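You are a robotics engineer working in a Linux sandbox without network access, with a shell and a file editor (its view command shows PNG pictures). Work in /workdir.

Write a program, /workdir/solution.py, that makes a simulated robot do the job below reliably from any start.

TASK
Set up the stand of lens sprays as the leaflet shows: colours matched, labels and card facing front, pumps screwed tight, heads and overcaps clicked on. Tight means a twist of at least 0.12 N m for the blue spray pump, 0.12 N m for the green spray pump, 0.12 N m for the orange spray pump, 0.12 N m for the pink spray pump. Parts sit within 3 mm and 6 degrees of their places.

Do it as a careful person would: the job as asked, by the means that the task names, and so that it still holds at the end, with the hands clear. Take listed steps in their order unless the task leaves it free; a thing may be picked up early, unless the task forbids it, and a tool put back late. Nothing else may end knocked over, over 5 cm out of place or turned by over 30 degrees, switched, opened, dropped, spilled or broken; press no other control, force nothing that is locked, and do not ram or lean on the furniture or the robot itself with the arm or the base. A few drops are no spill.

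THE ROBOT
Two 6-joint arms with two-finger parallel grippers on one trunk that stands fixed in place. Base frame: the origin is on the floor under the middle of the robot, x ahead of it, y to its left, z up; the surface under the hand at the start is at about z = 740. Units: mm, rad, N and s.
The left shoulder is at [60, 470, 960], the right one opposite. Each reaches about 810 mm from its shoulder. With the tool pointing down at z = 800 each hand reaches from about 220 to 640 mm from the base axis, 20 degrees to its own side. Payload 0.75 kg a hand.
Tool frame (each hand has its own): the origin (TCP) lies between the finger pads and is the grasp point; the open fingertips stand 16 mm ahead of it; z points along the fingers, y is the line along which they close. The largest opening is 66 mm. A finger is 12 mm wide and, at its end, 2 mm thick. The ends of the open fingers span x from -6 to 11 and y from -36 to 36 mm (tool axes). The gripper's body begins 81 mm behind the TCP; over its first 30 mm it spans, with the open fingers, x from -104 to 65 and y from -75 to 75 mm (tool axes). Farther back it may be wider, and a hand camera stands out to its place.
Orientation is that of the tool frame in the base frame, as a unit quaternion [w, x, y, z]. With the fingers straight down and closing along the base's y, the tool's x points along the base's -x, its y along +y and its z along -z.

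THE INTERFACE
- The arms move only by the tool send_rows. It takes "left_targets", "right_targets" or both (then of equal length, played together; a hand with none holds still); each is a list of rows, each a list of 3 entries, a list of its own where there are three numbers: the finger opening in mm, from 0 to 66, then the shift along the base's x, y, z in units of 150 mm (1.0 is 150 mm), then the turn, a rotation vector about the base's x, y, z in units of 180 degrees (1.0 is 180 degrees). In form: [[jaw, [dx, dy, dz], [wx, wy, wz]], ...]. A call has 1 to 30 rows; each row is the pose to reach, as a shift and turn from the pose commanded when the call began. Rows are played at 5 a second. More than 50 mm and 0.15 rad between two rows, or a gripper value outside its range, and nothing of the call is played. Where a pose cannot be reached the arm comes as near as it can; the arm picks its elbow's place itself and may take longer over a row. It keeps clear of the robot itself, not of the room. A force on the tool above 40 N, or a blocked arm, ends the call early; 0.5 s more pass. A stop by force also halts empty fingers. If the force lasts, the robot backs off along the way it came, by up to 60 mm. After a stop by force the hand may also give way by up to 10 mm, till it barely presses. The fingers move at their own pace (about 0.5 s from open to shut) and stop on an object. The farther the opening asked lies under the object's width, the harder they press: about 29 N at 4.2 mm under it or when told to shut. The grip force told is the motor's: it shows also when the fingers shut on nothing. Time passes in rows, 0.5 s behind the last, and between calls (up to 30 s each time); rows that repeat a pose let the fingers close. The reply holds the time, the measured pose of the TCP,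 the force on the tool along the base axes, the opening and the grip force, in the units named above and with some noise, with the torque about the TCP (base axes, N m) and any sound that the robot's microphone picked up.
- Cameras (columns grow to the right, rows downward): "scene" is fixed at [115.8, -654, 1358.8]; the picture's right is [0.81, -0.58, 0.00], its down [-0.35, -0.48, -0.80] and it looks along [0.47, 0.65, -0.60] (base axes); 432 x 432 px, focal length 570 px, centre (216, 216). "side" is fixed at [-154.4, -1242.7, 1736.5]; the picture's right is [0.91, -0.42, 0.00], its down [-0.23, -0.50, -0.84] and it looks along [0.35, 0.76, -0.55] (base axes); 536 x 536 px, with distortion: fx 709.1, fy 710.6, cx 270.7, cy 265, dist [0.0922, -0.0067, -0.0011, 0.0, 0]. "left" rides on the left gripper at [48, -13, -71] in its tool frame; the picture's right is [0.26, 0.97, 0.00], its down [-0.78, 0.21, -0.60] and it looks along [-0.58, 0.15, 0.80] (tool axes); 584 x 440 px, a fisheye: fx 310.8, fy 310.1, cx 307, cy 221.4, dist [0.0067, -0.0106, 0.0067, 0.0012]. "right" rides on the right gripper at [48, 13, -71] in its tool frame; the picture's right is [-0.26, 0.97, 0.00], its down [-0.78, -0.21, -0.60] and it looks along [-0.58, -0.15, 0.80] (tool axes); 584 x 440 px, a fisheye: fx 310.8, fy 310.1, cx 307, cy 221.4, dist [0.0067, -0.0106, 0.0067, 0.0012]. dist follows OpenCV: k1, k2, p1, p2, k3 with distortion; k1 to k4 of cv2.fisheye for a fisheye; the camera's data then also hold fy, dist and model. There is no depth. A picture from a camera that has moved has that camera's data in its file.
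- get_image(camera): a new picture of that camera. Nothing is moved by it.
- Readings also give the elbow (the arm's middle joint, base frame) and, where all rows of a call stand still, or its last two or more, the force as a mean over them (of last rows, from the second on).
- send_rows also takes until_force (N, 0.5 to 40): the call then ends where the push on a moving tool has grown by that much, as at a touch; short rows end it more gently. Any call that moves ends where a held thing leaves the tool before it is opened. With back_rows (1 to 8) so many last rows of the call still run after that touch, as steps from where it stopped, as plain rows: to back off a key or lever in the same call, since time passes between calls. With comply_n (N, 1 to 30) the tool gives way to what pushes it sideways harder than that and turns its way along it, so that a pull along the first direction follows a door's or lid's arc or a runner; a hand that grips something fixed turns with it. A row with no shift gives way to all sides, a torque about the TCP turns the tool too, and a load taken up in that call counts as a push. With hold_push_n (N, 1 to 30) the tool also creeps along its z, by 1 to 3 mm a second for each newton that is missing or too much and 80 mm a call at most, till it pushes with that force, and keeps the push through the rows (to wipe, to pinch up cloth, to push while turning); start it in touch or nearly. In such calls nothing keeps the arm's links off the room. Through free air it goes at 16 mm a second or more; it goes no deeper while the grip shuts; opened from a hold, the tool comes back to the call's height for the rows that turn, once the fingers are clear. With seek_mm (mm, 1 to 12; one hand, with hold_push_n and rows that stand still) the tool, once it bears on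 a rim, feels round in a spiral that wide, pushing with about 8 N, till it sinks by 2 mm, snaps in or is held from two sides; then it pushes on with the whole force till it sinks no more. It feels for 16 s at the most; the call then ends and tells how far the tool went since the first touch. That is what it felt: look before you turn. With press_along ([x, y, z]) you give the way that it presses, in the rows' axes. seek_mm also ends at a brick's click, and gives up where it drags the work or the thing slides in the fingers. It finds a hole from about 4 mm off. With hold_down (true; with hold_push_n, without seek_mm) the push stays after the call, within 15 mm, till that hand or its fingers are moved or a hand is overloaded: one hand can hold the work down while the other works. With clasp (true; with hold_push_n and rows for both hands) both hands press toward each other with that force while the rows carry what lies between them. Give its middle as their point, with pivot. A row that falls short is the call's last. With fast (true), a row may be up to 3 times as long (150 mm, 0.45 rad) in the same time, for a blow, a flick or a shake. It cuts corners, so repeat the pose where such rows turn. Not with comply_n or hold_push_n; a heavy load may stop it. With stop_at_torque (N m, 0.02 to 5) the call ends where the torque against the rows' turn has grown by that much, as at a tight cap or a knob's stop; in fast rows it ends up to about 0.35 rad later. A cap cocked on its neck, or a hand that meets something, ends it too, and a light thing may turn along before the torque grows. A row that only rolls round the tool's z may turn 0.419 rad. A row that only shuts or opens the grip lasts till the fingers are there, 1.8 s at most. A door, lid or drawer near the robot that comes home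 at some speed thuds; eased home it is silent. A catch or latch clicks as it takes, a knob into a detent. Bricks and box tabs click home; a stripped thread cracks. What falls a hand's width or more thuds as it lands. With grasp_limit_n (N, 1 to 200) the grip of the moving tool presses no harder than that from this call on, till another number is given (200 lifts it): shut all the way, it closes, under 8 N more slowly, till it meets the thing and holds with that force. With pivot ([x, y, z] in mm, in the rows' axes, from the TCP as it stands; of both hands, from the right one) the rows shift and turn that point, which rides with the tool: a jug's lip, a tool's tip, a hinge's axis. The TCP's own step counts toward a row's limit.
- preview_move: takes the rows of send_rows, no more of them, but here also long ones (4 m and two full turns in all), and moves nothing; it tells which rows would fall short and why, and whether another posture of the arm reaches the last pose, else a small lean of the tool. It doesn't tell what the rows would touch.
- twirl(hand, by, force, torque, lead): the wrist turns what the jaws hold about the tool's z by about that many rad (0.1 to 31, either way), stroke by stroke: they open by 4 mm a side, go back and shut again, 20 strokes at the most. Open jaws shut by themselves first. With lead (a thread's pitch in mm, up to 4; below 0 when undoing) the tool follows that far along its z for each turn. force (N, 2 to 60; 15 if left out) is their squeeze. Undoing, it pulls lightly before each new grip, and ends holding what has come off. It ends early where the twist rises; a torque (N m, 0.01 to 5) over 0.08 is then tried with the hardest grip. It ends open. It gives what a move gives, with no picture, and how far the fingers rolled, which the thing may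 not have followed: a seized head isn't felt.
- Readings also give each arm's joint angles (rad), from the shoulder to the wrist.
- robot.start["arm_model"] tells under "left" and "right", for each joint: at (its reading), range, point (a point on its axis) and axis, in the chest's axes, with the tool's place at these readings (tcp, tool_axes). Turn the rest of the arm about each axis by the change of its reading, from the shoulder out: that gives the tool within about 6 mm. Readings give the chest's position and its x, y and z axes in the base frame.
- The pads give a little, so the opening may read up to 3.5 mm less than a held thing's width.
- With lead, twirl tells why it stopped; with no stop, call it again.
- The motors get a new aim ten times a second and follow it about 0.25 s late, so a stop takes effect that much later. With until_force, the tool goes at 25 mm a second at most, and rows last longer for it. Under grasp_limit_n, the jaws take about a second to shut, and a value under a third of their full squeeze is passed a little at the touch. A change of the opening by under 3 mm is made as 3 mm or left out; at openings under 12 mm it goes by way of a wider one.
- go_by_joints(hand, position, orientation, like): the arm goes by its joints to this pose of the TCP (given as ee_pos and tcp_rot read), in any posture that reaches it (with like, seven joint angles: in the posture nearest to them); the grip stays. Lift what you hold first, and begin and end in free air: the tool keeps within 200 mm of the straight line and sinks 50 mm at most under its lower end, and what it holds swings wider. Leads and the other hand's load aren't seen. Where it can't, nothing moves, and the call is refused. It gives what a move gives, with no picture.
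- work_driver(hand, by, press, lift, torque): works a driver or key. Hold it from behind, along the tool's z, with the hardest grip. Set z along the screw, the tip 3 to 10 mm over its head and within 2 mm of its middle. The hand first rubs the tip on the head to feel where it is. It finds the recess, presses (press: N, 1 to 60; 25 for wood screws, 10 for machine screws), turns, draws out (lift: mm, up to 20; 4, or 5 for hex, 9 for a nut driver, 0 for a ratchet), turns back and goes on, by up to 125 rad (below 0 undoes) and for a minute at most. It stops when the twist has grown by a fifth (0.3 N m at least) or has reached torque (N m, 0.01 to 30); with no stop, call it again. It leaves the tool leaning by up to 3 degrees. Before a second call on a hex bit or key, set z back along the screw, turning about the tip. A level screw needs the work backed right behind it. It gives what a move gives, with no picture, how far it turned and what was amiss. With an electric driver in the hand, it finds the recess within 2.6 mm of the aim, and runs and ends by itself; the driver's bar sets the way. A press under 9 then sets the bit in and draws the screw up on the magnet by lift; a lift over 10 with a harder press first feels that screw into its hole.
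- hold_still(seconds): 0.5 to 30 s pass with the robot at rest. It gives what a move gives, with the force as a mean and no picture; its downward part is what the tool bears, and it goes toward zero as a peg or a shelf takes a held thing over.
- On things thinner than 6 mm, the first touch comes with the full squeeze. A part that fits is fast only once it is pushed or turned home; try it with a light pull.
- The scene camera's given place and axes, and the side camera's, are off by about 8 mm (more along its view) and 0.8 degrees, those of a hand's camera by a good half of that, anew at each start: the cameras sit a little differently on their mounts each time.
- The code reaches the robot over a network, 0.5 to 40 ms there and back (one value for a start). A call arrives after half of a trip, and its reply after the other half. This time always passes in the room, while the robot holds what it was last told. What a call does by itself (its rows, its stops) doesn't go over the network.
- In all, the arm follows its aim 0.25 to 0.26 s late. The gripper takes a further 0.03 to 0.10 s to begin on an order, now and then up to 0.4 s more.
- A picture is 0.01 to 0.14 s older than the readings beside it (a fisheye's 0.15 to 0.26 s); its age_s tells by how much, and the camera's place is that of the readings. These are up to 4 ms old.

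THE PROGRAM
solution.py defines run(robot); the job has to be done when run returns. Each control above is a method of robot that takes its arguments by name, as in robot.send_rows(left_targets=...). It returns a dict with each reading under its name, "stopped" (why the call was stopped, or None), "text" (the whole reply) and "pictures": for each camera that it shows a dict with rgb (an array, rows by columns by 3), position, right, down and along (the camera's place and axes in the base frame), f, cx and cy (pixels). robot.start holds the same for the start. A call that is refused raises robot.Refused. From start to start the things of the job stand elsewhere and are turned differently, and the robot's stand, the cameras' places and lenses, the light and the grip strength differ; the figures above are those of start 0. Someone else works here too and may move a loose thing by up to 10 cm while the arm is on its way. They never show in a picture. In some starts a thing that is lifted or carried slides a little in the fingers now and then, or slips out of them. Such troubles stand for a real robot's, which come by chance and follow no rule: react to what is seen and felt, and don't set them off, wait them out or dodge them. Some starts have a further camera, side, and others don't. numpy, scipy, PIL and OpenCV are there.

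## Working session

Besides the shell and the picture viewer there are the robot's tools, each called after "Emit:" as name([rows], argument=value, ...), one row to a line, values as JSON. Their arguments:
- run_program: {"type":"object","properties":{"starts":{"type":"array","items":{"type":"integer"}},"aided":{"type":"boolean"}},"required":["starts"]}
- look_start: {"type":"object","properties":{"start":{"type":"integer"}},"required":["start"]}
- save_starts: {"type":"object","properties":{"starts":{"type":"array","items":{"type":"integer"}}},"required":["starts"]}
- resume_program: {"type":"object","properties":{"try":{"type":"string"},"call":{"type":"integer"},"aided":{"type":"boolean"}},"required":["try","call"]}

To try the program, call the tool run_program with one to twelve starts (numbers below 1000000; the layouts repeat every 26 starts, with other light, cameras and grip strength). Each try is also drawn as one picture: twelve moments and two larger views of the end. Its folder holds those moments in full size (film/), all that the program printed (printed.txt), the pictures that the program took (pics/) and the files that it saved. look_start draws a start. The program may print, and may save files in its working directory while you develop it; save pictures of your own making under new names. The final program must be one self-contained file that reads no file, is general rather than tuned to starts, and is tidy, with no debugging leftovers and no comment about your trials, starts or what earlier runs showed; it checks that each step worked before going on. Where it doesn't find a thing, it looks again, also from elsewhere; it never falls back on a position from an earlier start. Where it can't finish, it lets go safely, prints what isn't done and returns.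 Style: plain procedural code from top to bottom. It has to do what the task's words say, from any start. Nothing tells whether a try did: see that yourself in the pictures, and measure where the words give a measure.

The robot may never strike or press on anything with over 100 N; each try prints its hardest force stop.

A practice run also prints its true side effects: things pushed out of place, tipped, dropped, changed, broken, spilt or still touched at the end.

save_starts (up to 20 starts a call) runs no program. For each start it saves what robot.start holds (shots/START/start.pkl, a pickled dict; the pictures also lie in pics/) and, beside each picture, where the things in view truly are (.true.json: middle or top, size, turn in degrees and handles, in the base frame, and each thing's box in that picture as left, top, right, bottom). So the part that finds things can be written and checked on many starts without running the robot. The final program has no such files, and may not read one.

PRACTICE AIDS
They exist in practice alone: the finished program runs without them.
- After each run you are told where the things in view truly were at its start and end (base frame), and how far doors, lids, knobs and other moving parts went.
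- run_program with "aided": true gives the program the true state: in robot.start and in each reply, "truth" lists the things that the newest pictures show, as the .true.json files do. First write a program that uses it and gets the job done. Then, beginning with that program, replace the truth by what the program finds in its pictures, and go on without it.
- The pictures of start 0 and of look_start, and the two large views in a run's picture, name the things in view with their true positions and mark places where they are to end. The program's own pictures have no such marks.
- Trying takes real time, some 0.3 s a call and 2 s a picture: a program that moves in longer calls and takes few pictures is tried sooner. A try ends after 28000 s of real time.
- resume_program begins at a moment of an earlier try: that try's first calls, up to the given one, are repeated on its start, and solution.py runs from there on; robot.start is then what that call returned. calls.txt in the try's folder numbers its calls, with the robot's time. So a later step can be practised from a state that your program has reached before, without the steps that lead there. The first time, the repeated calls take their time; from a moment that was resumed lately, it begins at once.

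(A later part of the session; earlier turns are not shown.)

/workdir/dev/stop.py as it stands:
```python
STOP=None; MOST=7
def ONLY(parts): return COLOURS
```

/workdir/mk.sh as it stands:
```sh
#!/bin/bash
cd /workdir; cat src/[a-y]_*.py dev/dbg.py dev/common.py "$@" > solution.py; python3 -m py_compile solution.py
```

```bash
cd /workdir && cat src/j_job.py src/k_run.py
```

```text
# ---------------------------------------------------------------- the steps of the leaflet

TWIST, THREAD_LENGTH, THREAD_PITCH = 0.12, 6.0, 2.0
SEATS = {"pump": 62 * UP, "head": 23 * UP, "cap": 14.9 * UP}


def part(kind, colour=None):
    return STATE["things"][kind, colour]


def seated(base, seat):
    """The pose at a seat on a base, facing the way that the stand faces."""
    return pose(apply(base["pose"], seat), part("stand")["pose"][:3, :3])


def misplacement(thing, seat, hand):
    """Looks how far a thing that was let go lies off its seat: the shift, and the turn about the upright."""
    views, back = [look(hand)], backed_off(tool_pose(hand), 1.2)
    if is_free(hand, back):
        slide(hand, back, rest=1)
        views.append(look(hand))
    put(thing, pose(thing["pose"][:3, 3], part("stand")["pose"][:3, :3]))
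    if fit_resting(thing, views, 2, 3) < 0.15:
        raise Failed(f"the {name_of(thing)} is not seen in its place")
    miss = inverse(seated(thing["base"], seat)) @ thing["pose"]
    note("RESULT", name_of(thing), miss[:3, 3], rotvec(miss[:3, :3])[2] / DEG)
    return miss[:3, 3], rotvec(miss[:3, :3])[2]


def stand_bottle(bottle):
    stand, seat = part("stand"), POCKETS[bottle["colour"]]
    pick_up(bottle, [seated(stand, seat)])
    insert(bottle, stand, seat, stand["pose"][:3, :3])
    shift, yaw = misplacement(bottle, seat, let_go(bottle, stand))
    if norm(shift) > 4.5 or abs(yaw) > 6 * DEG:
        raise Failed("it does not sit in its pocket")
    put(bottle, pose(apply(stand["pose"], seat + shift * (0.3, 0.3, 0)), bottle["pose"][:3, :3]))


def drop_in(pump, bottle):
    """Sets a pump loosely on a bottle's neck."""
    goals, loose = turned(seated(bottle, SEATS["pump"]), 15), SEATS["pump"] + THREAD_LENGTH * UP
    pick_up(pump, goals)
    insert(pump, bottle, SEATS["pump"], best_goal(pump, goals, 80)[:3, :3])
    pump["turns"] = 0.0
    if norm(misplacement(pump, loose, let_go(pump, bottle))[0]) > 5:
        raise Failed("it does not sit on the neck")


def screwing_arc(pump):
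    """The hand, and its grasps along the best stroke round a pump's collar."""
    best = (-np.inf, None, None)
    for hand in HANDS:
        for pitch in (35, 45, 55, 65):
            rots = aimed(np.arange(165, -166, -15) * DEG, pitch * DEG)
            grasps = pose(10.5 * UP - rots @ (PAD + (0, 0, 10)), rots)
            tools = moved(grasps, pump["pose"][:3, 3])
            cost = posture_cost(hand, tools, "head")
            cost[clearance(hand, moved(tools, -6 * UP), 36, (pump,), alone=True) < 0] = np.inf
            for count in (9, 7, 5, 4):
                merits = 0.75 * count - np.lib.stride_tricks.sliding_window_view(cost, count).max(1)
                if merits.max() > best[0]:
                    best = (merits.max(), hand, grasps[merits.argmax():][:count])
    if best[1] is None:
        raise Failed("neither hand can turn it")
    return best[1:]


def stroke(hand, pump, grasps, force, free=None, limit=np.inf):
    """Turns the fingers round a pump, open or shut with a force, and goes back.

    Given the twists of a free stroke, it goes piece by piece, returns the twists read beyond
    those, and ends where three in a row pass a limit.
    """
    middle, twists = pump["pose"][:3, 3], []
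    path = solve_joints(hand, moved(grasps[1:], middle))
    if force:
        grip(hand, force)
    for piece in [path] if free is None else path[:, None]:
        drive(hand, piece, force=-2 * UP * bool(force), point=middle, pace=12, rest=1)
        twists += [0.0] * len(piece) if free is None else [STATE["reading"][hand + "_ft_torque"][2] - free[len(twists)]]
        if len(twists) > 2 and np.mean(twists[-3:]) > limit:
            break
    drive(hand, [joints(hand)])
    set_jaw(hand, 36)
    drive(hand, solve_joints(hand, moved(grasps[len(twists)::-1], middle + 2 * UP)), pace=25)
    learn_bias(hand)
    return twists


def screw_tight(pump, bottle):
    """Turns a pump down its thread stroke by stroke, till a firm grip meets well over the twist asked for."""
    hand, grasps = screwing_arc(pump)
    note("ARC", hand, len(grasps), np.arctan2(grasps[0, 1, 2], grasps[0, 0, 2]) / DEG, np.arcsin(-grasps[0, 2, 2]) / DEG)
    park(OTHER[hand])
    follow_thread(pump, bottle)
    close_in(hand, pump, grasps[0], 36)
    free, force, tight, most = stroke(hand, pump, grasps, 0, np.zeros(len(grasps))), 14, False, pump["turns"] + 6
    while pump["turns"] < most and not tight:
        follow_thread(pump, bottle)
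        if fit_resting(bottle, [look(hand)], 1.0, 0.4) < 0.12:
            raise Failed("it is not seen between the fingers")
        descend(hand, moved(grasps[0], pump["pose"][:3, 3]), PAD + (0, 0, 10), within=0.8)
        limit, near = TWIST if force == 14 else 1.5 * TWIST, (pump["turns"] + 0.6) * THREAD_PITCH > THREAD_LENGTH
        twists = stroke(hand, pump, grasps, force, free if near else None, limit)
        pump["turns"] += len(twists) / 24
        note("STROKE", pump["turns"], force, np.array(twists))
        tight = force > 14 and np.mean(twists[-3:]) > limit
        if np.mean(twists[-3:]) > TWIST or (pump["turns"] - 1) * THREAD_PITCH > THREAD_LENGTH:
            force = min(force + 6, 38)
    withdraw(hand, 36)
    if not tight:
        raise Failed("it does not get tight")
    misplacement(pump, SEATS["pump"], hand)
    put(pump, seated(bottle, SEATS["pump"]))


def follow_thread(pump, bottle):
    put(pump, pose(apply(bottle["pose"], SEATS["pump"] + max(THREAD_LENGTH - pump["turns"] * THREAD_PITCH, 0) * UP)))


def fit_pump(pump):
    bottle = part("bottle", pump["colour"])
    if pump.get("base") and not pump["sure"]:
        inspect(pump)
    if not pump.get("base"):
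        drop_in(pump, bottle)
    mark("screw_" + pump["colour"])
    screw_tight(pump, bottle)


def press_home(thing, pump, goal, watched, snaps):
    """Presses a head or an overcap ever harder while it stays centred; tells whether it has gone home."""
    for limit in (14, 22, 35):
        press(thing, limit, snaps)
        if STATE["snaps"] > snaps:
            return True
        miss = (place_of(thing) - seen_goal(thing, pump, SEATS[thing["kind"]], goal[:3, :3], 0 * UP, watched))[:3, 3]
        note("PRESSED", name_of(thing), miss)
        if norm(miss[:2]) > 4:
            break
    return False


def click_on(thing):
    """Sets a head or an overcap on its pump and presses it till it snaps home."""
    pump, seat = part("pump", thing["colour"]), SEATS[thing["kind"]]
    goals = turned(seated(pump, seat), 15 if thing["kind"] == "cap" else 360)
    pick_up(thing, goals)
    mark("held_" + name_of(thing).replace(" ", "_"))
    hand, snaps = thing["hand"], STATE["snaps"]
    goal, watched = insert(thing, pump, seat, best_goal(thing, goals, 45)[:3, :3])
    for _ in range(3):
        if press_home(thing, pump, goal, watched, snaps):
            break
        drive(hand, [joints(hand)], pace=4)
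        slide(hand, tool_for(thing, goal, (place_of(thing) - goal)[2, 3] + 5), pace=4)
        goal = pass_gate(thing, pump, seat, goal, GATES[thing["kind"]][0], watched, 0 * UP)[0]
    note("SNAPPED", STATE["snaps"] - snaps, STATE["reading"][hand + "_wrist_force"])
    height = misplacement(thing, seat, let_go(thing, pump))[0][2]
    if STATE["snaps"] == snaps and height > 1.5:
        raise Failed("it does not click on")
    put(thing, seated(pump, seat))


def hold_card(card, goal, hands):
    """Has one of some hands hold the card so that it reaches a goal; if need be, they pass it on."""
    between = pose((420, 0, MAT_TOP + 145), part("stand")["pose"][:3, :3])
    goal = between if goal is None else goal
    for _ in range(4):
        hand = card.get("hand")
        if hand in hands and joint_room(hand, np.array([tool_for(card, goal, up) for up in (0, 40)])).min() > -0.06:
            return
        if hand:
            park(OTHER[hand])
            travel(hand, tool_for(card, between))
        elif not card["sure"]:
            inspect(card)
        plan = plan_move(card, [goal], hands=hands) or plan_move(card, [between])
        if plan is None:
            break
        note("PLAN card", STATE["dbg"])
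        take(card, plan)
        mark("card_" + card["hand"])
    raise Failed("no way is found to move it")


def corner_miss(card, goal, corner):
    """How far a corner of the held card is from its goal, in a new picture by the other hand."""
    if fit_held(card, [look(OTHER[card["hand"]])]) < 0.2:
        raise Failed("it is not seen in the hand")
    miss = (apply(place_of(card), corner) - apply(goal, corner)) @ part("stand")["pose"][:3, :3]
    note("  corner", miss, rotvec(place_of(card)[:3, :3] @ goal[:3, :3].T) / DEG)
    return miss


def steer_corner(card, goal, corner, drop, gain):
    spot = apply(card["pose"], corner)
    steer(card["hand"], spot, gain * miss_at(card["hand"], tool_for(card, goal), spot), drop, drop)


def find_groove(card, tilted, corner, depth):
    """Sweeps the card's sinking corner across a groove till it drops in; returns how far aside that is."""
    hand, across = card["hand"], tilted[:3, 0]
    for sweep in (0.6, -0.7, 1.0, -1.2, 0.7, -0.6):
        trial = moved(tilted, -1.5 * sweep * across)
        drive(hand, solve_joints(hand, np.array([tool_for(card, trial, depth + up) for up in (17, 12, 8)])), pace=4)
        learn_bias(hand)
        miss = corner_miss(card, tilted, corner)
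        for _ in range(8):
            if miss[2] < depth + 1 or (miss[2] < depth + 3 and abs(miss[0] + 1.5 * sweep) < 0.7 and abs(miss[1]) < 1.2):
                break
            steer_corner(card, trial, corner, np.clip(miss[2] - depth - 2, 0, 3), 0.7)
            miss = corner_miss(card, tilted, corner)
        for step in (-1.5, -1, 0, 1, 2, 3):
            steer_corner(card, moved(tilted, step * sweep * across), corner, 1.5, 0.7)
            miss = corner_miss(card, tilted, corner)
            if miss[2] < depth - 2.5:
                return miss[0]
    raise Failed("its corner does not find the groove")


def sink_card(card, goal, tilted, corner, depth):
    """With one corner in a groove: slides the card to that end, levels it, and lets it down."""
    hand, along, ends = card["hand"], goal[:3, :3] @ unit(corner), np.array([corner, -corner])
    for _ in range(4):
        if corner_miss(card, tilted, corner)[2] < depth - 4:
            break
        steer_corner(card, tilted, corner, 2.5, 0.4)
    for push in (4, 7, 10):
        for frame, height in ((tilted, depth - 7), (goal, depth - 12)):
            drive(hand, line_to(hand, tool_for(card, moved(frame, push * along), height), 2), pace=2)
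        corner_miss(card, goal, corner)
        if apply(inverse(goal) @ place_of(card), ends)[:, 2].max() < depth - 3:
            break
    else:
        raise Failed("its other corner does not find the groove")
    for height in (-1, -4):
        aside = (place_of(card) - goal)[:3, 3] * (1, 1, 0)
        drive(hand, line_to(hand, tool_for(card, moved(goal, aside), height), 2), pace=2)
        corner_miss(card, goal, corner)
        if apply(inverse(goal) @ place_of(card), ends)[:, 2].max() < 4:
            break


def slot_card(card, base, place, depth, hands):
    """Puts the card into a groove with its far corner first, watched by the other hand's camera."""
    hold_card(card, base["pose"] @ place, hands)
    hand, far = card["hand"], SIDE[card["hand"]]
    corner, views = np.array([0, 110 * far, 0]), []
    slanted = place @ pose(corner - (0, far, 0), turn(0, -3.5 * DEG * far)) @ pose(-corner)
    park(OTHER[hand])
    travel(hand, tool_for(card, base["pose"] @ slanted, depth + 22))
    seen = apply(base["pose"] @ place, [corner + depth * UP, corner * 0.8 + (depth + 45) * UP])
    for toward in ((-1, 0.3 * far, 0.8), (-0.4, far, 0.8)):
        view = watch(OTHER[hand], seen, [card, base], views, toward, 200)
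        views += [view] if view else []
    if min(fit_resting(base, views, 3, 2.5), fit_held(card, views)) < 0.2:
        raise Failed("it is not seen over the groove")
    mark("card_over")
    goal, tilted = base["pose"] @ place, base["pose"] @ slanted
    aside = find_groove(card, tilted, corner, depth) * goal[:3, 0]
    sink_card(card, moved(goal, aside), moved(tilted, aside), corner, depth)
    let_go(card)
    quality = fit_resting(card, [look(OTHER[hand])], 2, 3)
    note("MISS card", quality, apply(inverse(goal) @ card["pose"], [corner, -corner])[:, 2], rotvec(card["pose"][:3, :3]) / DEG)
    if quality < 0.15 or apply(inverse(goal) @ card["pose"], [corner, -corner])[:, 2].max() > 4:
        raise Failed("it does not sit down in the groove")


def card_to_slot(card):
    slot_card(card, part("stand"), pose(SLOT), 20, HANDS)


def card_to_holder(card):
    """The holder's groove is no longer than the card, so the card's left end is left resting on its rim."""
    slot_card(card, part("holder"), pose(GROOVE + (0, -102, 0), turn(0, 4.9 * DEG)) @ pose((0, 110, 0)), 18, ["left"])


def is_behind_card(thing):
    x, y, _ = apply(inverse(part("holder")["pose"]), middle_of(thing)) - GROOVE
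    return x > 0 and abs(y) < 170


def bring_forward(bottle):
    """The right hand holds the card out of the way while the left one sets a bottle down in the open."""
    hold_card(part("card"), None, ["right"])
    park("left")
    park("right")
    inspect(bottle)
    plan = plan_move(bottle, way_stations(bottle))
    if plan is None:
        raise Failed("no way is found to take it from behind the card")
    note("PLAN", name_of(bottle), STATE["dbg"])
    take(bottle, plan)
    set_down(bottle, plan["goal"])


# ---------------------------------------------------------------- the job

STEPS = (("bottle", stand_bottle), ("pump", fit_pump), ("head", click_on), ("cap", click_on))


def set_up(parts, done):
    card, colours = part("card"), ONLY(parts)
    for kind, step in STEPS:
        for _ in range(2):
            for thing in sorted((parts[kind, colour] for colour in colours), key=is_behind_card):
                if name_of(thing) in done:
                    continue
                mark(kind + "_" + thing["colour"])
                if kind == "bottle" and is_behind_card(thing):
                    attempt(bring_forward, thing, 3)
                    mark("brought")
                    if card.get("hand") and not attempt(card_to_holder, card, 3):
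                        attempt(card_to_slot, card, 3)
                    mark("returned")
                if attempt(step, thing):
                    done.append(name_of(thing))
        colours = [colour for colour in colours if f"{colour} {kind}" in done]
        if STOP == kind:
            return
    mark("card")
    if attempt(card_to_slot, card, 4):
        done.append("card")


def job(robot, parts=None, done=None):
    done = done or []
    try:
        if parts is None:
            take_over(robot)
            parts = find_all(survey())
        STATE["parts"], STATE["done"] = parts, done
        set_up(parts, done)
    except Failed as trouble:
        print(trouble)
    for hand in HANDS:
        try:
            park(hand)
        except Failed as trouble:
            print(trouble)
    left = [name for name in [f"{colour} {kind}" for kind, _ in STEPS for colour in COLOURS] + ["card"] if name not in done]
    print("Not done: " + ", ".join(left) if left else "The stand is set up.")
```

```bash
cd /workdir && cat src/i_ops.py; cat dev/j.py dev/dbg.py dev/common.py
```

```text
# ---------------------------------------------------------------- taking and setting down

GRIP = {"bottle": 20, "pump": 20, "head": 200, "cap": 200, "card": 200}
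# narrow places on a thing's way down: its height over the seat there, the height on the thing of the
# part that has to enter, the height to go on to, and how low and how near the middle it is once through
GATES = {"bottle": [(20, 0, -5, 5, 4)], "pump": [(62, -50, 15, 57, 7), (12, 0, -1, 9, 3.5)],
         "head": [(6.9, 0, -2, 5.6, 4)], "cap": [(22.2, 0, -3, 9, 4)]}


def fit_resting(thing, views, wide=4.0, high=1.5):
    """Measures where a thing rests; what it sits on is measured first."""
    if thing.get("base"):
        fit_resting(thing["base"], views, *((1.0, 0.7) if thing["base"].get("base") else (3.0, 2.0)))
    b = thing["pose"]
    lean, yaw = 0.02 * (thing["kind"] == "card"), (0.04 if thing["kind"] in HOLDS else 0.006) * wide * has_heading(thing)
    quality = fit(thing, views, [wide, wide, high, lean, lean, yaw], max(2 * wide, 3))
    note("rest fit", name_of(thing), quality, thing["pose"][:3, 3] - b[:3, 3], rotvec(thing["pose"][:3, :3] @ b[:3, :3].T)[2] / DEG)
    return quality


def has_slipped_out(thing):
    return opening(thing["hand"]) < thing["width"] - max(1.2, 0.2 * thing["width"])


def fit_held(thing, views):
    """Measures how a thing sits in the fingers, which it may have slid or rolled in."""
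    if has_slipped_out(thing):
        raise Failed(f"the {name_of(thing)} has slipped out")
    swivel = 0.07 * (thing["kind"] in ("head", "bottle") and thing["width"] < 20)
    near, far = ([1.5, 0.4, 1.5, 0.02, 0.05, 0.02], 4), ([4, 0.4, 4, 0.02, 0.2, 0.02], 10)
    if thing["kind"] == "card":
        near, far = ([1.5, 1.5, 1.5, 0.012, 0.015, 0.012], 4), ([8, 3, 8, 0.03, 0.08, 0.03], 22)
    begin, trials = thing["pose"], []
    for search, roll in [(near, 0), (far, 0)] + [(near, roll) for roll in (0.25, -0.25, 0.5, -0.5, 0.8, -0.8) if swivel]:
        thing["pose"] = begin @ pose(rot=turn(2, roll))
        trials.append((fit(thing, views, *search, swivel) * (0.82 if trials else 1), thing["pose"]))
        if trials[-1][0] > 0.56:
            break
    quality, thing["pose"] = max(trials, key=lambda trial: trial[0])
    note("held fit", name_of(thing), np.array([trial[0] for trial in trials]), thing["pose"][:3, 3] - begin[:3, 3], rotvec(thing["pose"][:3, :3] @ begin[:3, :3].T) / DEG)
    return quality


def grip(hand, force):
    play(hand, [], jaw=0, rest=7, grasp_limit_n=force)
    return opening(hand)


def is_free(hand, tool, jaw=None, margin=8.0):
    return joint_room(hand, tool) > 0 and clearance(hand, tool[None], jaw)[0] > margin


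def close_in(hand, thing, grasp, jaw):
    """Brings the open fingers round a thing, and measures its place on the way."""
    begin, views, is_card = place_of(thing), [], thing["kind"] == "card"
    tool = begin @ grasp
    if is_card:
        stops = [moved(backed_off(tool, 2), -aside * begin[:3, 0]) for aside in (80, 40)] + [backed_off(tool, 1.2)]
    else:
        stops = [backed_off(tool, 2.5), backed_off(tool, 1.2)]
    for stop in [stop for stop in stops if is_free(hand, stop, jaw, 3)] or [backed_off(tool)]:
        travel(hand, moved(stop, (place_of(thing) - begin)[:3, 3]), jaw=jaw)
        views.append(look(hand))
        if (fit_held if thing.get("hand") else fit_resting)(thing, views if is_card else views[-1:]) < 0.18:
            raise Failed(f"the {name_of(thing)} is not where it was")
    slide(hand, moved(backed_off(place_of(thing) @ grasp, 0.3), 8 * UP), pace=12, rest=1)
    if not is_card:
        fit_resting(thing, [views[-1], look(hand)], 2)
    slide(hand, moved(place_of(thing) @ grasp, 4 * UP), pace=6)
    descend(hand, place_of(thing) @ grasp, PAD + (0, 0, 10), within=0.8)


def take(thing, plan):
    """Grips a thing as planned; from the other hand, if that one holds it."""
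    hand, kind, giver = plan["hand"], thing["kind"], thing.get("hand")
    if not giver:
        park(OTHER[hand])
    close_in(hand, thing, plan["take"], min(plan["width"] + (26 if plan["askew"] or kind == "card" else 12), 66))
    in_hand, home = inverse(tool_pose(hand)) @ place_of(thing), place_of(thing)
    width = grip(hand, GRIP[kind])
    note("width", width, STATE["reading"][hand + "_gripper_force"])
    if not max(plan["width"] - 4, 1) < width < plan["width"] + (5 if plan["askew"] else 2.5):
        raise Failed(f"the fingers did not close on the {name_of(thing)}")
    thing.update(pose=in_hand, hand=hand, base=None, home=home, depth=0.0, ready=False, width=min(width, plan["width"] - 1))
    if giver:
        withdraw(giver, 30)
    else:
        lift(hand, LIFT[kind])
    centre_in_hand(thing, plan)
    if kind != "card":
        fit_held(thing, [look(hand)])


def centre_in_hand(thing, plan):
    """The closing fingers centre a thing between them and square it to their faces."""
    nominal, now = inverse(plan["grasp"]), thing["pose"]
    contact = apply(plan["grasp"], PAD + (0, 0, 8))
    rot = turn(1, rotvec(now[:3, :3] @ nominal[:3, :3].T)[1]) @ nominal[:3, :3]
    thing["pose"] = pose(apply(now, contact) * (1, 0, 1) + (0, PAD[1], 0) - rot @ contact, rot)


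def withdraw(hand, jaw):
    """Opens the fingers and backs off as far as there is room."""
    set_jaw(hand, jaw)
    for tool in [backed_off(tool_pose(hand), share) for share in (1.3, 1, 0.6)] + [moved(tool_pose(hand), 25 * UP)]:
        if joint_room(hand, tool) > -0.05:
            return slide(hand, tool, pace=8, rest=1)


def make_room(hand):
    """Parks the other hand, if it is empty and can get away."""
    try:
        if not load_of(OTHER[hand]):
            park(OTHER[hand])
    except Failed as trouble:
        print(trouble)


def let_go(thing, base=None):
    hand = thing["hand"]
    if base:
        make_room(hand)
    drive(hand, [joints(hand)], pace=4)
    thing.update(pose=place_of(thing), hand=None, base=base)
    withdraw(hand, thing["width"] + (22 if thing["kind"] == "card" else 12))
    return hand


def tool_for(thing, goal, height=0.0):
    return moved(goal @ inverse(thing["pose"]), height * UP)


def best_goal(thing, goals, height=20.0):
    """Of several goals for a held thing, the one that its hand reaches best."""
    hand, tools = thing["hand"], tool_for(thing, np.reshape(goals, (-1, 4, 4)))
    room = np.minimum(joint_room(hand, tools), joint_room(hand, moved(tools, height * UP)))
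    gap = np.full(len(tools), -np.inf)
    if (room > -0.08).any():
        gap[room > -0.08] = clearance(hand, tools[room > -0.08], opening(hand) + 10, loaded=False, alone=True)
    if not (gap > -2).any():
        raise Failed(f"the {name_of(thing)} cannot be brought to its place as it is held")
    reach = solve_joints(hand, tools)[:, 2]
    return goals[np.argmax(np.minimum(gap, 4) + 8 * np.minimum(room, 0.3) + 3 * np.minimum(reach, 1.2))]


def set_down(thing, goal, depth=0.0):
    """Sets a held thing down on the mat, or into a hole of some depth."""
    hand = thing["hand"]
    make_room(hand)
    travel(hand, tool_for(thing, goal, depth + 22))
    fit_held(thing, [look(hand)])
    slide(hand, tool_for(thing, goal, depth + 9), pace=6)
    descend(hand, tool_for(thing, goal), apply(thing["pose"], -depth * UP), depth or 4, -6, 3, 0.6 if depth else 2)
    let_go(thing)
    thing["pose"] = pose(thing["pose"][:3, 3], goal[:3, :3])
    if fit_resting(thing, [look(hand)], 3, 2) < 0.2:
        thing["sure"] = False


def line_up(thing, base, seat, rot, height):
    """Brings a held thing right over its seat on a base, as the hand's camera sees both."""
    hand = thing["hand"]
    above = tool_for(thing, pose(apply(base["pose"], seat), rot), height + 15)
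    back = moved(above, 6 * UP - 28 * unit(above[:3, 2] * (1, 1, 0)))
    travel(hand, back if is_free(hand, back, margin=3) else moved(above, 10 * UP))
    views = [look(hand)]
    fit_held(thing, views)
    fit_resting(base, views, *((1, 1) if base.get("base") else (3, 2)))
    goal = best_goal(thing, [pose(apply(base["pose"], seat), rot)], height)
    slide(hand, tool_for(thing, goal, height + 15), pace=10, rest=1)
    return goal


def stand_by(thing, base, point, sinking):
    """Brings the free hand's camera to the side of a held thing; tells whether it sees a point from there."""
    hand, watcher = thing["hand"], OTHER[thing["hand"]]
    tool = tool_pose(hand)
    across = tool[:3, 1] * np.sign(tool[:3, 1] @ (shoulder(watcher) - point))
    return not load_of(watcher) and watch(watcher, np.array([point, point + 10 * UP]), [thing, base],
                                          [{"eye": tool @ STATE["lens"][hand]["mount"]}], across + 0.5 * UP, 130, sinking) is not None


def seen_goal(thing, base, seat, rot, tip, watched):
    """A held thing's goal as its hand's camera shows it; a look from the side sets it along that line of sight."""
    view, slack = look(thing["hand"]), (1, 1) if base.get("base") else (2, 2)
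    if fit_held(thing, [view]) < 0.12:
        raise Failed(f"the {name_of(thing)} is not seen in the hand")
    if fit_resting(base, [view], *slack) < 0.15 and best_views(base, [view]):
        raise Failed(f"the {name_of(base)} is not where it was")
    goal, point = pose(apply(base["pose"], seat), rot), apply(place_of(thing), tip)
    sight = unit(point - view["eye"][:3, 3])
    if watched:
        side, poses = look(OTHER[thing["hand"]]), [(other, other["pose"]) for other in STATE["things"].values()]
        quality = fit_resting(base, [side], *slack)
        point = point + apply(base["pose"], seat) - goal[:3, 3] + thing["depth"] * sight
        thing["pose"] = moved(thing["pose"], (point - apply(place_of(thing), tip)) @ tool_pose(thing["hand"])[:3, :3])
        quality = min(quality, fit(thing, [side], [2, 2, 2, 0.015, 0.015, 0.015], 6))
        shift, other_sight = apply(place_of(thing), tip) - point, unit(point - side["eye"][:3, 3])
        for other, frame in poses:
            other["pose"] = frame
        across = sight - (sight @ other_sight) * other_sight
        thing["depth"] += (shift @ across) / (across @ across + 0.05) * (quality > 0.28)
        note("  side", quality, shift, "angle", np.arccos(sight @ other_sight) / DEG, "depth", thing["depth"],
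             "rest", shift @ unit(np.cross(sight, other_sight)))
    return moved(goal, -thing["depth"] * sight)


def pass_gate(thing, base, seat, goal, gate, watched, aside):
    """Centres a held thing just over a gate and lowers it; returns its goal and whether it got through."""
    hand, (entry, tip, lowest, passed, near), snaps = thing["hand"], gate, STATE["snaps"]
    for _ in range(5):
        descend(hand, tool_for(thing, moved(goal, aside)), apply(thing["pose"], tip * UP), entry, entry + 3.5)
        goal = seen_goal(thing, base, seat, goal[:3, :3], tip * UP, watched)
        miss = miss_at(hand, tool_for(thing, moved(goal, aside)), apply(thing["pose"], tip * UP), entry)
        note("  MISS", name_of(thing), miss[:2], (place_of(thing) - goal)[2, 3], miss[3:] / DEG)
        if norm(miss[3:]) > 3.5 * DEG or norm(miss[:2]) > 5:
            lift(hand, 9)
            slide(hand, tool_for(thing, best_goal(thing, [goal], entry), entry + 12), pace=8)
        elif norm(miss[:2]) < 1.5 or (place_of(thing) - goal)[2, 3] < entry - 1:
            break
    for rubbed in (False, True):
        height = descend(hand, tool_for(thing, moved(goal, aside)), apply(thing["pose"], tip * UP), entry, lowest, min(entry / 3, 4))
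        if height > lowest + 1 or thing["kind"] == "head":
            goal = seen_goal(thing, base, seat, goal[:3, :3], tip * UP, watched) if STATE["snaps"] == snaps else goal
        miss = (place_of(thing) - goal)[:3, 3]
        note("  DOWN", name_of(thing), miss, STATE["reading"][hand + "_wrist_force"])
        if STATE["snaps"] > snaps or (miss[2] < passed and norm(miss[:2]) < near):
            return goal, True
        if not rubbed and not tip and miss[2] > entry - 3.5:
            rub(hand, tool_for(thing, goal), thing["pose"][:3, 3])
    return goal, False


def insert(thing, base, seat, rot):
    """Lowers a held thing through its gates to a seat on a base; where it bears on a rim, it is lifted and tried anew."""
    hand, gates = thing["hand"], GATES[thing["kind"]]
    goal = line_up(thing, base, seat, rot, gates[0][0])
    watched = stand_by(thing, base, goal[:3, 3] + gates[-1][0] * UP, gates[0][0] + 15)
    note("WATCHED", watched)
    goal = seen_goal(thing, base, seat, goal[:3, :3], gates[0][1] * UP, watched)
    ahead = unit(tool_pose(hand)[:3, 2] * (1, 1, 0))
    for gate in gates:
        for along, across in ((0, 0), (0, 0), (1, 0), (-1, 0), (0, 1), (0, -1)):
            goal, through = pass_gate(thing, base, seat, goal, gate, watched, along * ahead + across * np.cross(UP, ahead))
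            if through:
                break
            lift(hand, max(gate[0] + 8 - (place_of(thing) - goal)[2, 3], 6))
            slide(hand, tool_for(thing, goal, gate[0] + 11), pace=6)
        else:
            raise Failed(f"the {name_of(thing)} does not go into its place")
    return goal, watched


def press(thing, limit, snaps):
    """Leans on a held thing by steps of a few newtons, up to a force or till a new snap is heard."""
    hand, begin = thing["hand"], place_of(thing)[:3, 3]
    for _ in range(10):
        force = norm(np.array(STATE["reading"][hand + "_wrist_force"]) * (0.5, 0.5, 1))
        if STATE["snaps"] > snaps or force > limit - 1 or norm(place_of(thing)[:3, 3] - begin) > 9:
            break
        push = jacobian(hand, joints(hand), begin)[:3].T @ (-(3.5 if force < 27 else 1.8) * UP) / STIFFNESS
        play(hand, [STATE["aim"][hand] + push], pace=3, rest=2)
        note("   press", place_of(thing)[:3, 3] - begin, STATE["reading"][hand + "_mean force"])


def pick_up(thing, goals):
    """Takes a thing in a grasp that suits one of its goals; where none does, it is set down on the way."""
    for _ in range(6):
        if thing.get("hand") and thing["ready"]:
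            return
        if not thing["sure"]:
            inspect(thing)
        stations = way_stations(thing)
        if thing["sure"]:
            plan = plan_move(thing, goals, stations)
        else:
            plan = plan_move(thing, [frame for frame in stations if norm(rotvec(frame[:3, :3] @ thing["pose"][:3, :3].T)) > 1])
        if plan is None:
            raise Failed(f"no way is found to move the {name_of(thing)}")
        note("PLAN", name_of(thing), STATE["dbg"])
        take(thing, plan)
        thing["ready"] = plan["last"] and thing["sure"]
        if not thing["ready"]:
            set_down(thing, plan["goal"])
    raise Failed(f"the {name_of(thing)} could not be taken the right way round")


# ---------------------------------------------------------------- mishaps

def draw_out(load):
    """Lifts a held thing till it is clear of whatever it is in."""
    points = apply(place_of(load), outer_points(load))
    height = next((up for up in range(0, 100, 8) if gaps(points + up * UP, 0, (load,)).min() > 5), 0)
    if height:
        lift(load["hand"], height + 6)


def put_aside(load):
    """Sets a held thing down where it can be taken anew: a pump in its rack, anything else on the mat."""
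    if load["kind"] == "pump" and load["home"][2, 2] > 0.9:
        return set_down(load, best_goal(load, turned(load["home"], 15), LIFT["pump"]), 50)
    rot = place_of(load)[:3, :3]
    try:
        goal = best_goal(load, way_stations(load))
    except Failed:
        goal = best_goal(load, [resting(load["kind"], spot, turn(2, yaw * DEG) @ rot)
                                for spot in free_spots(load) for yaw in range(0, 360, 30)])
    set_down(load, goal)


def recover(keep):
    """Frees the hands after a mishap; the card stays held, and if asked, so does a part that is held right."""
    for hand in sorted(HANDS, key=lambda hand: load_of(hand) is None):
        load = load_of(hand)
        if load and has_slipped_out(load):
            load.update(pose=place_of(load), hand=None, sure=False)
            if load["kind"] != "card":
                load["pose"] = moved(load["pose"], (MAT_TOP + 15 - middle_of(load)[2]) * UP)
                STATE["things"].pop((load["kind"], load["colour"]))
        elif load:
            draw_out(load)
        if not load_of(hand) and clearance(hand, tool_pose(hand)[None], alone=True)[0] < 10:
            withdraw(hand, max(opening(hand) + 12, STATE["jaw"][hand]))
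    for load in filter(None, map(load_of, HANDS)):
        if load["kind"] != "card" and not (keep and load["ready"]):
            put_aside(load)
    check_stand()


def attempt(step, thing, tries=4):
    """Does a step on a thing, if need be several times; tells whether it worked."""
    for left in range(tries)[::-1]:
        try:
            step(thing)
            return True
        except Failed as trouble:
            print(f"{name_of(thing)}: {trouble}")
            note("TROUBLE", step.__name__, BASE[0] + len(TEXTS))
        for _ in range(3):
            try:
                recover(left % 2 == 1)
                break
            except Failed as trouble:
                print(f"while freeing the hands: {trouble}")
        thing["sure"] = bool(thing.get("hand"))
    return False

def run(robot):
  try:
    if 'SAVED' in globals():
        restore(robot); job(robot,STATE['parts'],STATE['done'])
    else: job(robot)
  except Enough: print("enough")
  finally: dump()
import pickle, time, copy, base64, zlib
np.set_printoptions(precision=2, suppress=True, linewidth=170)
STEERS=[]; VIEWS=[]; TEXTS=[]; MARKS={}; BASE=[0]; TRUTH=[None]
_look=look
def look(hand):
    v=_look(hand); v['things']=copy.deepcopy(STATE['things']); v['truth']=TRUTH[0]; VIEWS.append(dict(v,rgb=None,call=BASE[0]+len(TEXTS),jpg=cv2.imencode('.jpg',v['rgb'],[cv2.IMWRITE_JPEG_QUALITY,93,cv2.IMWRITE_JPEG_SAMPLING_FACTOR,cv2.IMWRITE_JPEG_SAMPLING_FACTOR_444])[1])); v.pop('things'); v.pop('truth'); return v
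def snapshot():
    s={k:v for k,v in STATE.items() if k not in('robot','dbg','views')}; s['lens']={h:dict(v,rgb=np.zeros((440,584,0))) for h,v in s.get('lens',{}).items()}; s['reading']={k:v for k,v in s['reading'].items() if k!='pictures'}
    return copy.deepcopy(s)
def mark(name):
    MARKS[name]=(BASE[0]+len(TEXTS),snapshot()); note('MARK',name,MARKS[name][0])
def dump():
    LOG.flush()
    for i in range(0,len(VIEWS),200): pickle.dump(VIEWS[i:i+200],open('v%04d.pkl'%i,'wb'))
    pickle.dump((None,snapshot(),STATE['robot'].start.get('truth')),open('views.pkl','wb')); pickle.dump(STEERS,open('steers.pkl','wb'))
    pickle.dump(TEXTS,open('texts.pkl','wb')); mark('end'); pickle.dump(MARKS,open('marks.pkl','wb'))
_print=print; LOG=open('log.txt','w'); TROUBLES=[0]
class Enough(Exception): pass
def print(*a):
    _print(*a); _print('>>>>',*a,file=LOG)
def note(*a):
    _print('%4d'%len(VIEWS),*[str(x).replace('np.float64','').replace('np.int64','') if not isinstance(x,float) else round(x,2) for x in a],file=LOG); LOG.flush()
    if a[0]=='TROUBLE':
        TROUBLES[0]+=1
        if TROUBLES[0]>=MOST: raise Enough()
_call=call
def call(name,**k):
    r=_call(name,**k); TEXTS.append((name,r['text'])); TRUTH[0]=r.get('truth')
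    extra=[l for l in r['text'].split('\n') if not l.startswith(('stops so far','clock','left_','right_','chest','left joints','right joints'))]
    if extra and name!='get_image' and name!='go_by_joints': note('  SAID',' | '.join(extra)[:200])
    return r
def restore(robot):
    n,s=pickle.loads(zlib.decompress(base64.b64decode(SAVED))); STATE['snaps']=0; STATE.update(s); STATE['robot']=robot; BASE[0]=n
    if not STATE.get('lens'): STATE['lens']={h:look(h) for h in HANDS}
    return STATE['things']
KIND={'bottle':'bottle','pump':'pump','head':'head','overcap':'cap','card':'card'}
def from_truth(truth):
    th={}
    for t in truth:
        w=t['name'].split()
        if w[-1] not in KIND: continue
        kind=KIND[w[-1]]; col=w[0] if kind!='card' else None
        R=turn(2,(t['yaw']+90)*DEG)
        if t['tilt']>45: R=turn(2,t['yaw']*DEG)@turn(1,90*DEG)
        cz={'bottle':37,'pump':-10,'head':7,'cap':13.5,'card':85}[kind]
        th[kind,col]=dict(kind=kind,colour=col,pose=pose(np.array(t['centre'])-R@[0,0,cz],R))
    C=th['card',None]['pose'][:3,3]
    for k in FIXED: th[k,None]=dict(kind=k,colour=None,pose=pose(C+(-117,-160,-1)))
    return th
def aided_world(robot):
    take_over(robot)
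    views=survey()
    tr={}
    for r in [robot.start]+[call('get_image',camera='scene')]:
        for t in r['truth']: tr[t['name']]=t
    th=STATE['things']=from_truth(tr.values())
    for k,t in th.items():
        if k[0] in('fixtures','mat'): continue
        fit(t,views,[4,4,3,0,0.03*(k[0]=='card'),0.2*has_heading(t)])
    for k in('fixtures','mat'): th[k,None]['pose']=th['stand',None]['pose']
    return th
def truth(*names):
    r=call('get_image',camera='scene')
    for t in r['truth']:
        if any(n in t['name'] for n in names): note('TRUE',t['name'],t['centre'],t['yaw'],t['tilt'],t['foot_top_z'])
def seat(col): return STATE['things']['stand',None]['pose']@pose((-14,90-60*COLOURS.index(col),10))
```

```bash
cd /workdir && sed -i 's/MOST=7/MOST=14/' dev/stop.py && ./mk.sh dev/stop.py dev/j.py && tail -12 solution.py
```

```text
        if any(n in t['name'] for n in names): note('TRUE',t['name'],t['centre'],t['yaw'],t['tilt'],t['foot_top_z'])
def seat(col): return STATE['things']['stand',None]['pose']@pose((-14,90-60*COLOURS.index(col),10))
STOP=None; MOST=14
def ONLY(parts): return COLOURS

def run(robot):
  try:
    if 'SAVED' in globals():
        restore(robot); job(robot,STATE['parts'],STATE['done'])
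    else: job(robot)
  except Enough: print("enough")
  finally: dump()
```

Emit:
run_program(starts=[0,1,2,3,4,5,6,7,8,11,14,20], aided=true)

```text
start 0: the program ran to its end; ended at 1176 s after 672 calls; force stops 0; side effects: sp header is still touched; picture: runs/023_start0/film.png
truly, at the start (base frame, mm): blue atomiser bottle middle [335.0, 100.0, 786.0], turned 75.0 degrees; green atomiser bottle middle [710.0, 153.0, 757.0], turned -60.0 degrees; orange atomiser bottle middle [447.0, 158.0, 786.0], turned -91.0 degrees; pink atomiser bottle middle [473.0, 212.0, 786.0], turned -32.0 degrees; header card middle [640.0, 180.0, 835.0], turned -90.0 degrees; blue spray pump middle [638.0, -115.0, 795.0], turned -90.0 degrees; blue spray head middle [493.0, -235.0, 756.0], turned -90.0 degrees; blue overcap middle [416.0, -180.0, 760.0], turned -122.0 degrees; green spray pump middle [638.0, -235.0, 795.0], turned -90.0 degrees; green spray head middle [553.0, -235.0, 756.0], turned -90.0 degrees; green overcap middle [373.0, -170.0, 762.0], turned -90.0 degrees; orange spray pump middle [638.0, -55.0, 795.0], turned -90.0 degrees; orange spray head middle [504.0, -177.0, 756.0], turned -59.0 degrees; orange overcap middle [433.0, -235.0, 762.0], turned -90.0 degrees; pink spray pump middle [638.0, -175.0, 795.0], turned -90.0 degrees; pink spray head middle [553.0, -170.0, 756.0], turned -90.0 degrees
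truly, at the end (base frame, mm): blue atomiser bottle middle [496.0, 105.0, 796.0], turned -88.0 degrees; green atomiser bottle middle [743.0, 164.0, 757.0], turned -40.0 degrees; orange atomiser bottle middle [501.0, -15.0, 796.0], turned -87.0 degrees; pink atomiser bottle middle [504.0, -74.0, 796.0], turned -88.0 degrees; header card middle [395.0, -282.0, 982.0], turned -88.0 degrees; blue spray pump middle [630.0, -114.0, 795.0], turned -88.0 degrees; blue spray head middle [490.0, -240.0, 756.0], turned -88.0 degrees; blue overcap middle [412.0, -188.0, 760.0], turned -30.0 degrees; green spray pump middle [635.0, -234.0, 795.0], turned -88.0 degrees; green spray head middle [550.0, -237.0, 756.0], turned -88.0 degrees; green overcap middle [368.0, -179.0, 762.0], turned -88.0 degrees; orange spray pump middle [628.0, -54.0, 795.0], turned -88.0 degrees; orange spray head middle [499.0, -181.0, 756.0], turned -57.0 degrees; orange overcap middle [430.0, -242.0, 762.0], turned -88.0 degrees; pink spray pump middle [633.0, -174.0, 795.0], turned -88.0 degrees; pink spray head middle [548.0, -172.0, 756.0], turned -88.0 degrees
green bottle: the green bottle is not found
green bottle: the fingers did not close on the green bottle
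green bottle: no way is found to take it from behind the card
green bottle: the green bottle is not found
card: the left arm cannot reach along its way
while freeing the hands: the left arm cannot reach along its way
while freeing the hands: the left arm cannot reach along its way
while freeing the hands: the left arm cannot reach along its way
card: it is not seen over the groove
card: it is not seen over the groove
green bottle: no way is found to move the green bottle
green bottle: no way is found to move the green bottle
green bottle: no way is found to move the green bottle
green bottle: the green bottle is not found
green bottle: no way is found to take it from behind the card
green bottle: no way is found to take it from behind the card
green bottle: no way is found to take it from behind the card
enough

start 1: the program ran to its end; ended at 2949 s after 2225 calls; force stops 1, the hardest at 48 N; side effects: sp pump green is still touched; sp cover green is still touched; picture: runs/023_start1/film.png
truly, at the start (base frame, mm): blue atomiser bottle middle [379.0, -32.0, 786.0], turned 36.0 degrees; green atomiser bottle middle [542.0, 234.0, 786.0], turned 116.0 degrees; orange atomiser bottle middle [311.0, 5.0, 786.0], turned -18.0 degrees; pink atomiser bottle middle [642.0, 106.0, 777.0], turned 152.0 degrees; header card middle [590.0, 130.0, 835.0], turned -90.0 degrees; blue spray pump middle [588.0, -165.0, 795.0], turned -90.0 degrees; blue spray head middle [443.0, -285.0, 756.0], turned -90.0 degrees; blue overcap middle [385.0, -235.0, 760.0], turned 149.0 degrees; green spray pump middle [588.0, -285.0, 795.0], turned -90.0 degrees; green spray head middle [486.0, -295.0, 756.0], turned 112.0 degrees; green overcap middle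 [323.0, -220.0, 762.0], turned -90.0 degrees; orange spray pump middle [588.0, -105.0, 795.0], turned -90.0 degrees; orange spray head middle [443.0, -220.0, 756.0], turned -90.0 degrees; orange overcap middle [383.0, -285.0, 762.0], turned -90.0 degrees; pink spray pump middle [588.0, -225.0, 795.0], turned -90.0 degrees; pink spray head middle [503.0, -220.0, 756.0], turned -90.0 degrees
truly, at the end (base frame, mm): blue atomiser bottle middle [466.0, 66.0, 796.0], turned -90.0 degrees; green atomiser bottle middle [468.0, 8.0, 833.0], turned -106.0 degrees; orange atomiser bottle middle [467.0, -54.0, 796.0], turned -90.0 degrees; pink atomiser bottle middle [467.0, -115.0, 796.0], turned -90.0 degrees; header card middle [598.0, 131.0, 835.0], turned -90.0 degrees; blue spray pump middle [466.0, 66.0, 811.0], turned -31.0 degrees; blue spray head middle [466.0, 66.0, 851.0], turned -91.0 degrees; blue overcap middle [466.0, 66.0, 850.0], turned 169.0 degrees; green spray pump middle [467.0, 8.0, 849.0], turned 6.0 degrees; green spray head middle [465.0, 7.0, 889.0], turned -109.0 degrees; green overcap middle [465.0, 7.0, 887.0], turned 170.0 degrees; orange spray pump middle [467.0, -54.0, 811.0], turned -92.0 degrees; orange spray head middle [467.0, -54.0, 851.0], turned -92.0 degrees; orange overcap middle [383.0, -285.0, 762.0], turned -90.0 degrees; pink spray pump middle [467.0, -115.0, 811.0], turned -62.0 degrees; pink spray head middle [467.0, -115.0, 851.0], turned -93.0 degrees
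green cap: the right arm was stopped: stopped in row 3 (right hand): the force on the tool passed its limit at 48 N (the readings are from after the stop); the commanded pose is now the measured one
green cap: the green pump is not where it was
while freeing the hands: the green cap cannot be brought to its place as it is held
while freeing the hands: the green cap cannot be brought to its place as it is held
while freeing the hands: the green cap cannot be brought to its place as it is held
green cap: the green pump is not where it was
green cap: the green pump is not where it was
while freeing the hands: the green cap cannot be brought to its place as it is held
while freeing the hands: the green cap cannot be brought to its place as it is held
while freeing the hands: the green cap cannot be brought to its place as it is held
orange cap: no way is found to move the orange cap
orange cap: the orange cap is not found
while freeing the hands: the green cap cannot be brought to its place as it is held
while freeing the hands: the green cap cannot be brought to its place as it is held
while freeing the hands: the green cap cannot be brought to its place as it is held
orange cap: the orange cap is not found
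while freeing the hands: the stand is not found
while freeing the hands: the stand is not found
while freeing the hands: the stand is not found
orange cap: the orange cap is not found
while freeing the hands: the green cap cannot be brought to its place as it is held
while freeing the hands: the green cap cannot be brought to its place as it is held
while freeing the hands: the green cap cannot be brought to its place as it is held
pink cap: no way is found to move the pink cap
while freeing the hands: the stand is not found
pink cap: the pink cap is not found
while freeing the hands: the green cap cannot be brought to its place as it is held
while freeing the hands: the green cap cannot be brought to its place as it is held
while freeing the hands: the green cap cannot be brought to its place as it is held
pink cap: the pink cap is not found
pink cap: the pink cap is not found
while freeing the hands: the green cap cannot be brought to its place as it is held
while freeing the hands: the green cap cannot be brought to its place as it is held
while freeing the hands: the green cap cannot be brought to its place as it is held
green cap: the green pump is not where it was
green cap: the green pump is not where it was
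enough

start 2: the program ran to its end; ended at 3527 s after 2477 calls; force stops 1, the hardest at 41 N; side effects: sp pump blue is still touched; sp cover blue is still touched; picture: runs/023_start2/film.png
truly, at the start (base frame, mm): blue atomiser bottle middle [365.0, 283.0, 786.0], turned 0.0 degrees; green atomiser bottle middle [292.0, 37.0, 786.0], turned -28.0 degrees; orange atomiser bottle middle [311.0, 121.0, 786.0], turned 6.0 degrees; pink atomiser bottle middle [482.0, 304.0, 786.0], turned 22.0 degrees; header card middle [590.0, 180.0, 835.0], turned -90.0 degrees; blue spray pump middle [588.0, -115.0, 795.0], turned -90.0 degrees; blue spray head middle [443.0, -235.0, 756.0], turned -90.0 degrees; blue overcap middle [383.0, -170.0, 762.0], turned -90.0 degrees; green spray pump middle [588.0, -235.0, 795.0], turned -90.0 degrees; green spray head middle [503.0, -235.0, 756.0], turned -90.0 degrees; green overcap middle [337.0, -186.0, 760.0], turned 117.0 degrees; orange spray pump middle [588.0, -55.0, 795.0], turned -90.0 degrees; orange spray head middle [458.0, -179.0, 756.0], turned 2.0 degrees; orange overcap middle [383.0, -235.0, 762.0], turned -90.0 degrees; pink spray pump middle [588.0, -175.0, 795.0], turned -90.0 degrees; pink spray head middle [503.0, -170.0, 756.0], turned -90.0 degrees
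truly, at the end (base frame, mm): blue atomiser bottle middle [392.0, -341.0, 1005.0], turned -94.0 degrees; green atomiser bottle middle [478.0, 56.0, 796.0], turned -95.0 degrees; orange atomiser bottle middle [377.0, 118.0, 766.0], turned 58.0 degrees; pink atomiser bottle middle [469.0, -64.0, 796.0], turned -95.0 degrees; header card middle [589.0, 180.0, 835.0], turned -90.0 degrees; blue spray pump middle [392.0, -341.0, 1020.0], turned -50.0 degrees; blue spray head middle [391.0, -340.0, 1060.0], turned -99.0 degrees; blue overcap middle [391.0, -338.0, 1064.0], turned -150.0 degrees; green spray pump middle [478.0, 56.0, 811.0], turned -18.0 degrees; green spray head middle [478.0, 56.0, 851.0], turned -92.0 degrees; green overcap middle [478.0, 55.0, 851.0], turned 179.0 degrees; orange spray pump middle [368.0, 105.0, 766.0], turned 144.0 degrees; orange spray head middle [345.0, 72.0, 766.0], turned -35.0 degrees; orange overcap middle [384.0, -235.0, 762.0], turned -90.0 degrees; pink spray pump middle [469.0, -64.0, 811.0], turned 9.0 degrees; pink spray head middle [469.0, -64.0, 851.0], turned -94.0 degrees
orange head: the orange head is not seen in its place
orange head: the orange pump is not where it was
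orange head: the orange head is not found
orange head: the orange head is not found
orange head: the orange head is not found
orange head: the orange head is not found
orange head: the orange head is not where it was
orange head: the orange head is not found
blue cap: the blue pump is not where it was
blue cap: the right arm was stopped: stopped in row 4 (right hand): the force on the tool passed its limit at 41 N (the readings are from after the stop); the commanded pose is now the measured one
while freeing the hands: the blue cap cannot be brought to its place as it is held
while freeing the hands: the blue cap cannot be brought to its place as it is held
while freeing the hands: the blue cap cannot be brought to its place as it is held
blue cap: the blue pump is not where it was
blue cap: the blue pump is not where it was
while freeing the hands: the blue cap cannot be brought to its place as it is held
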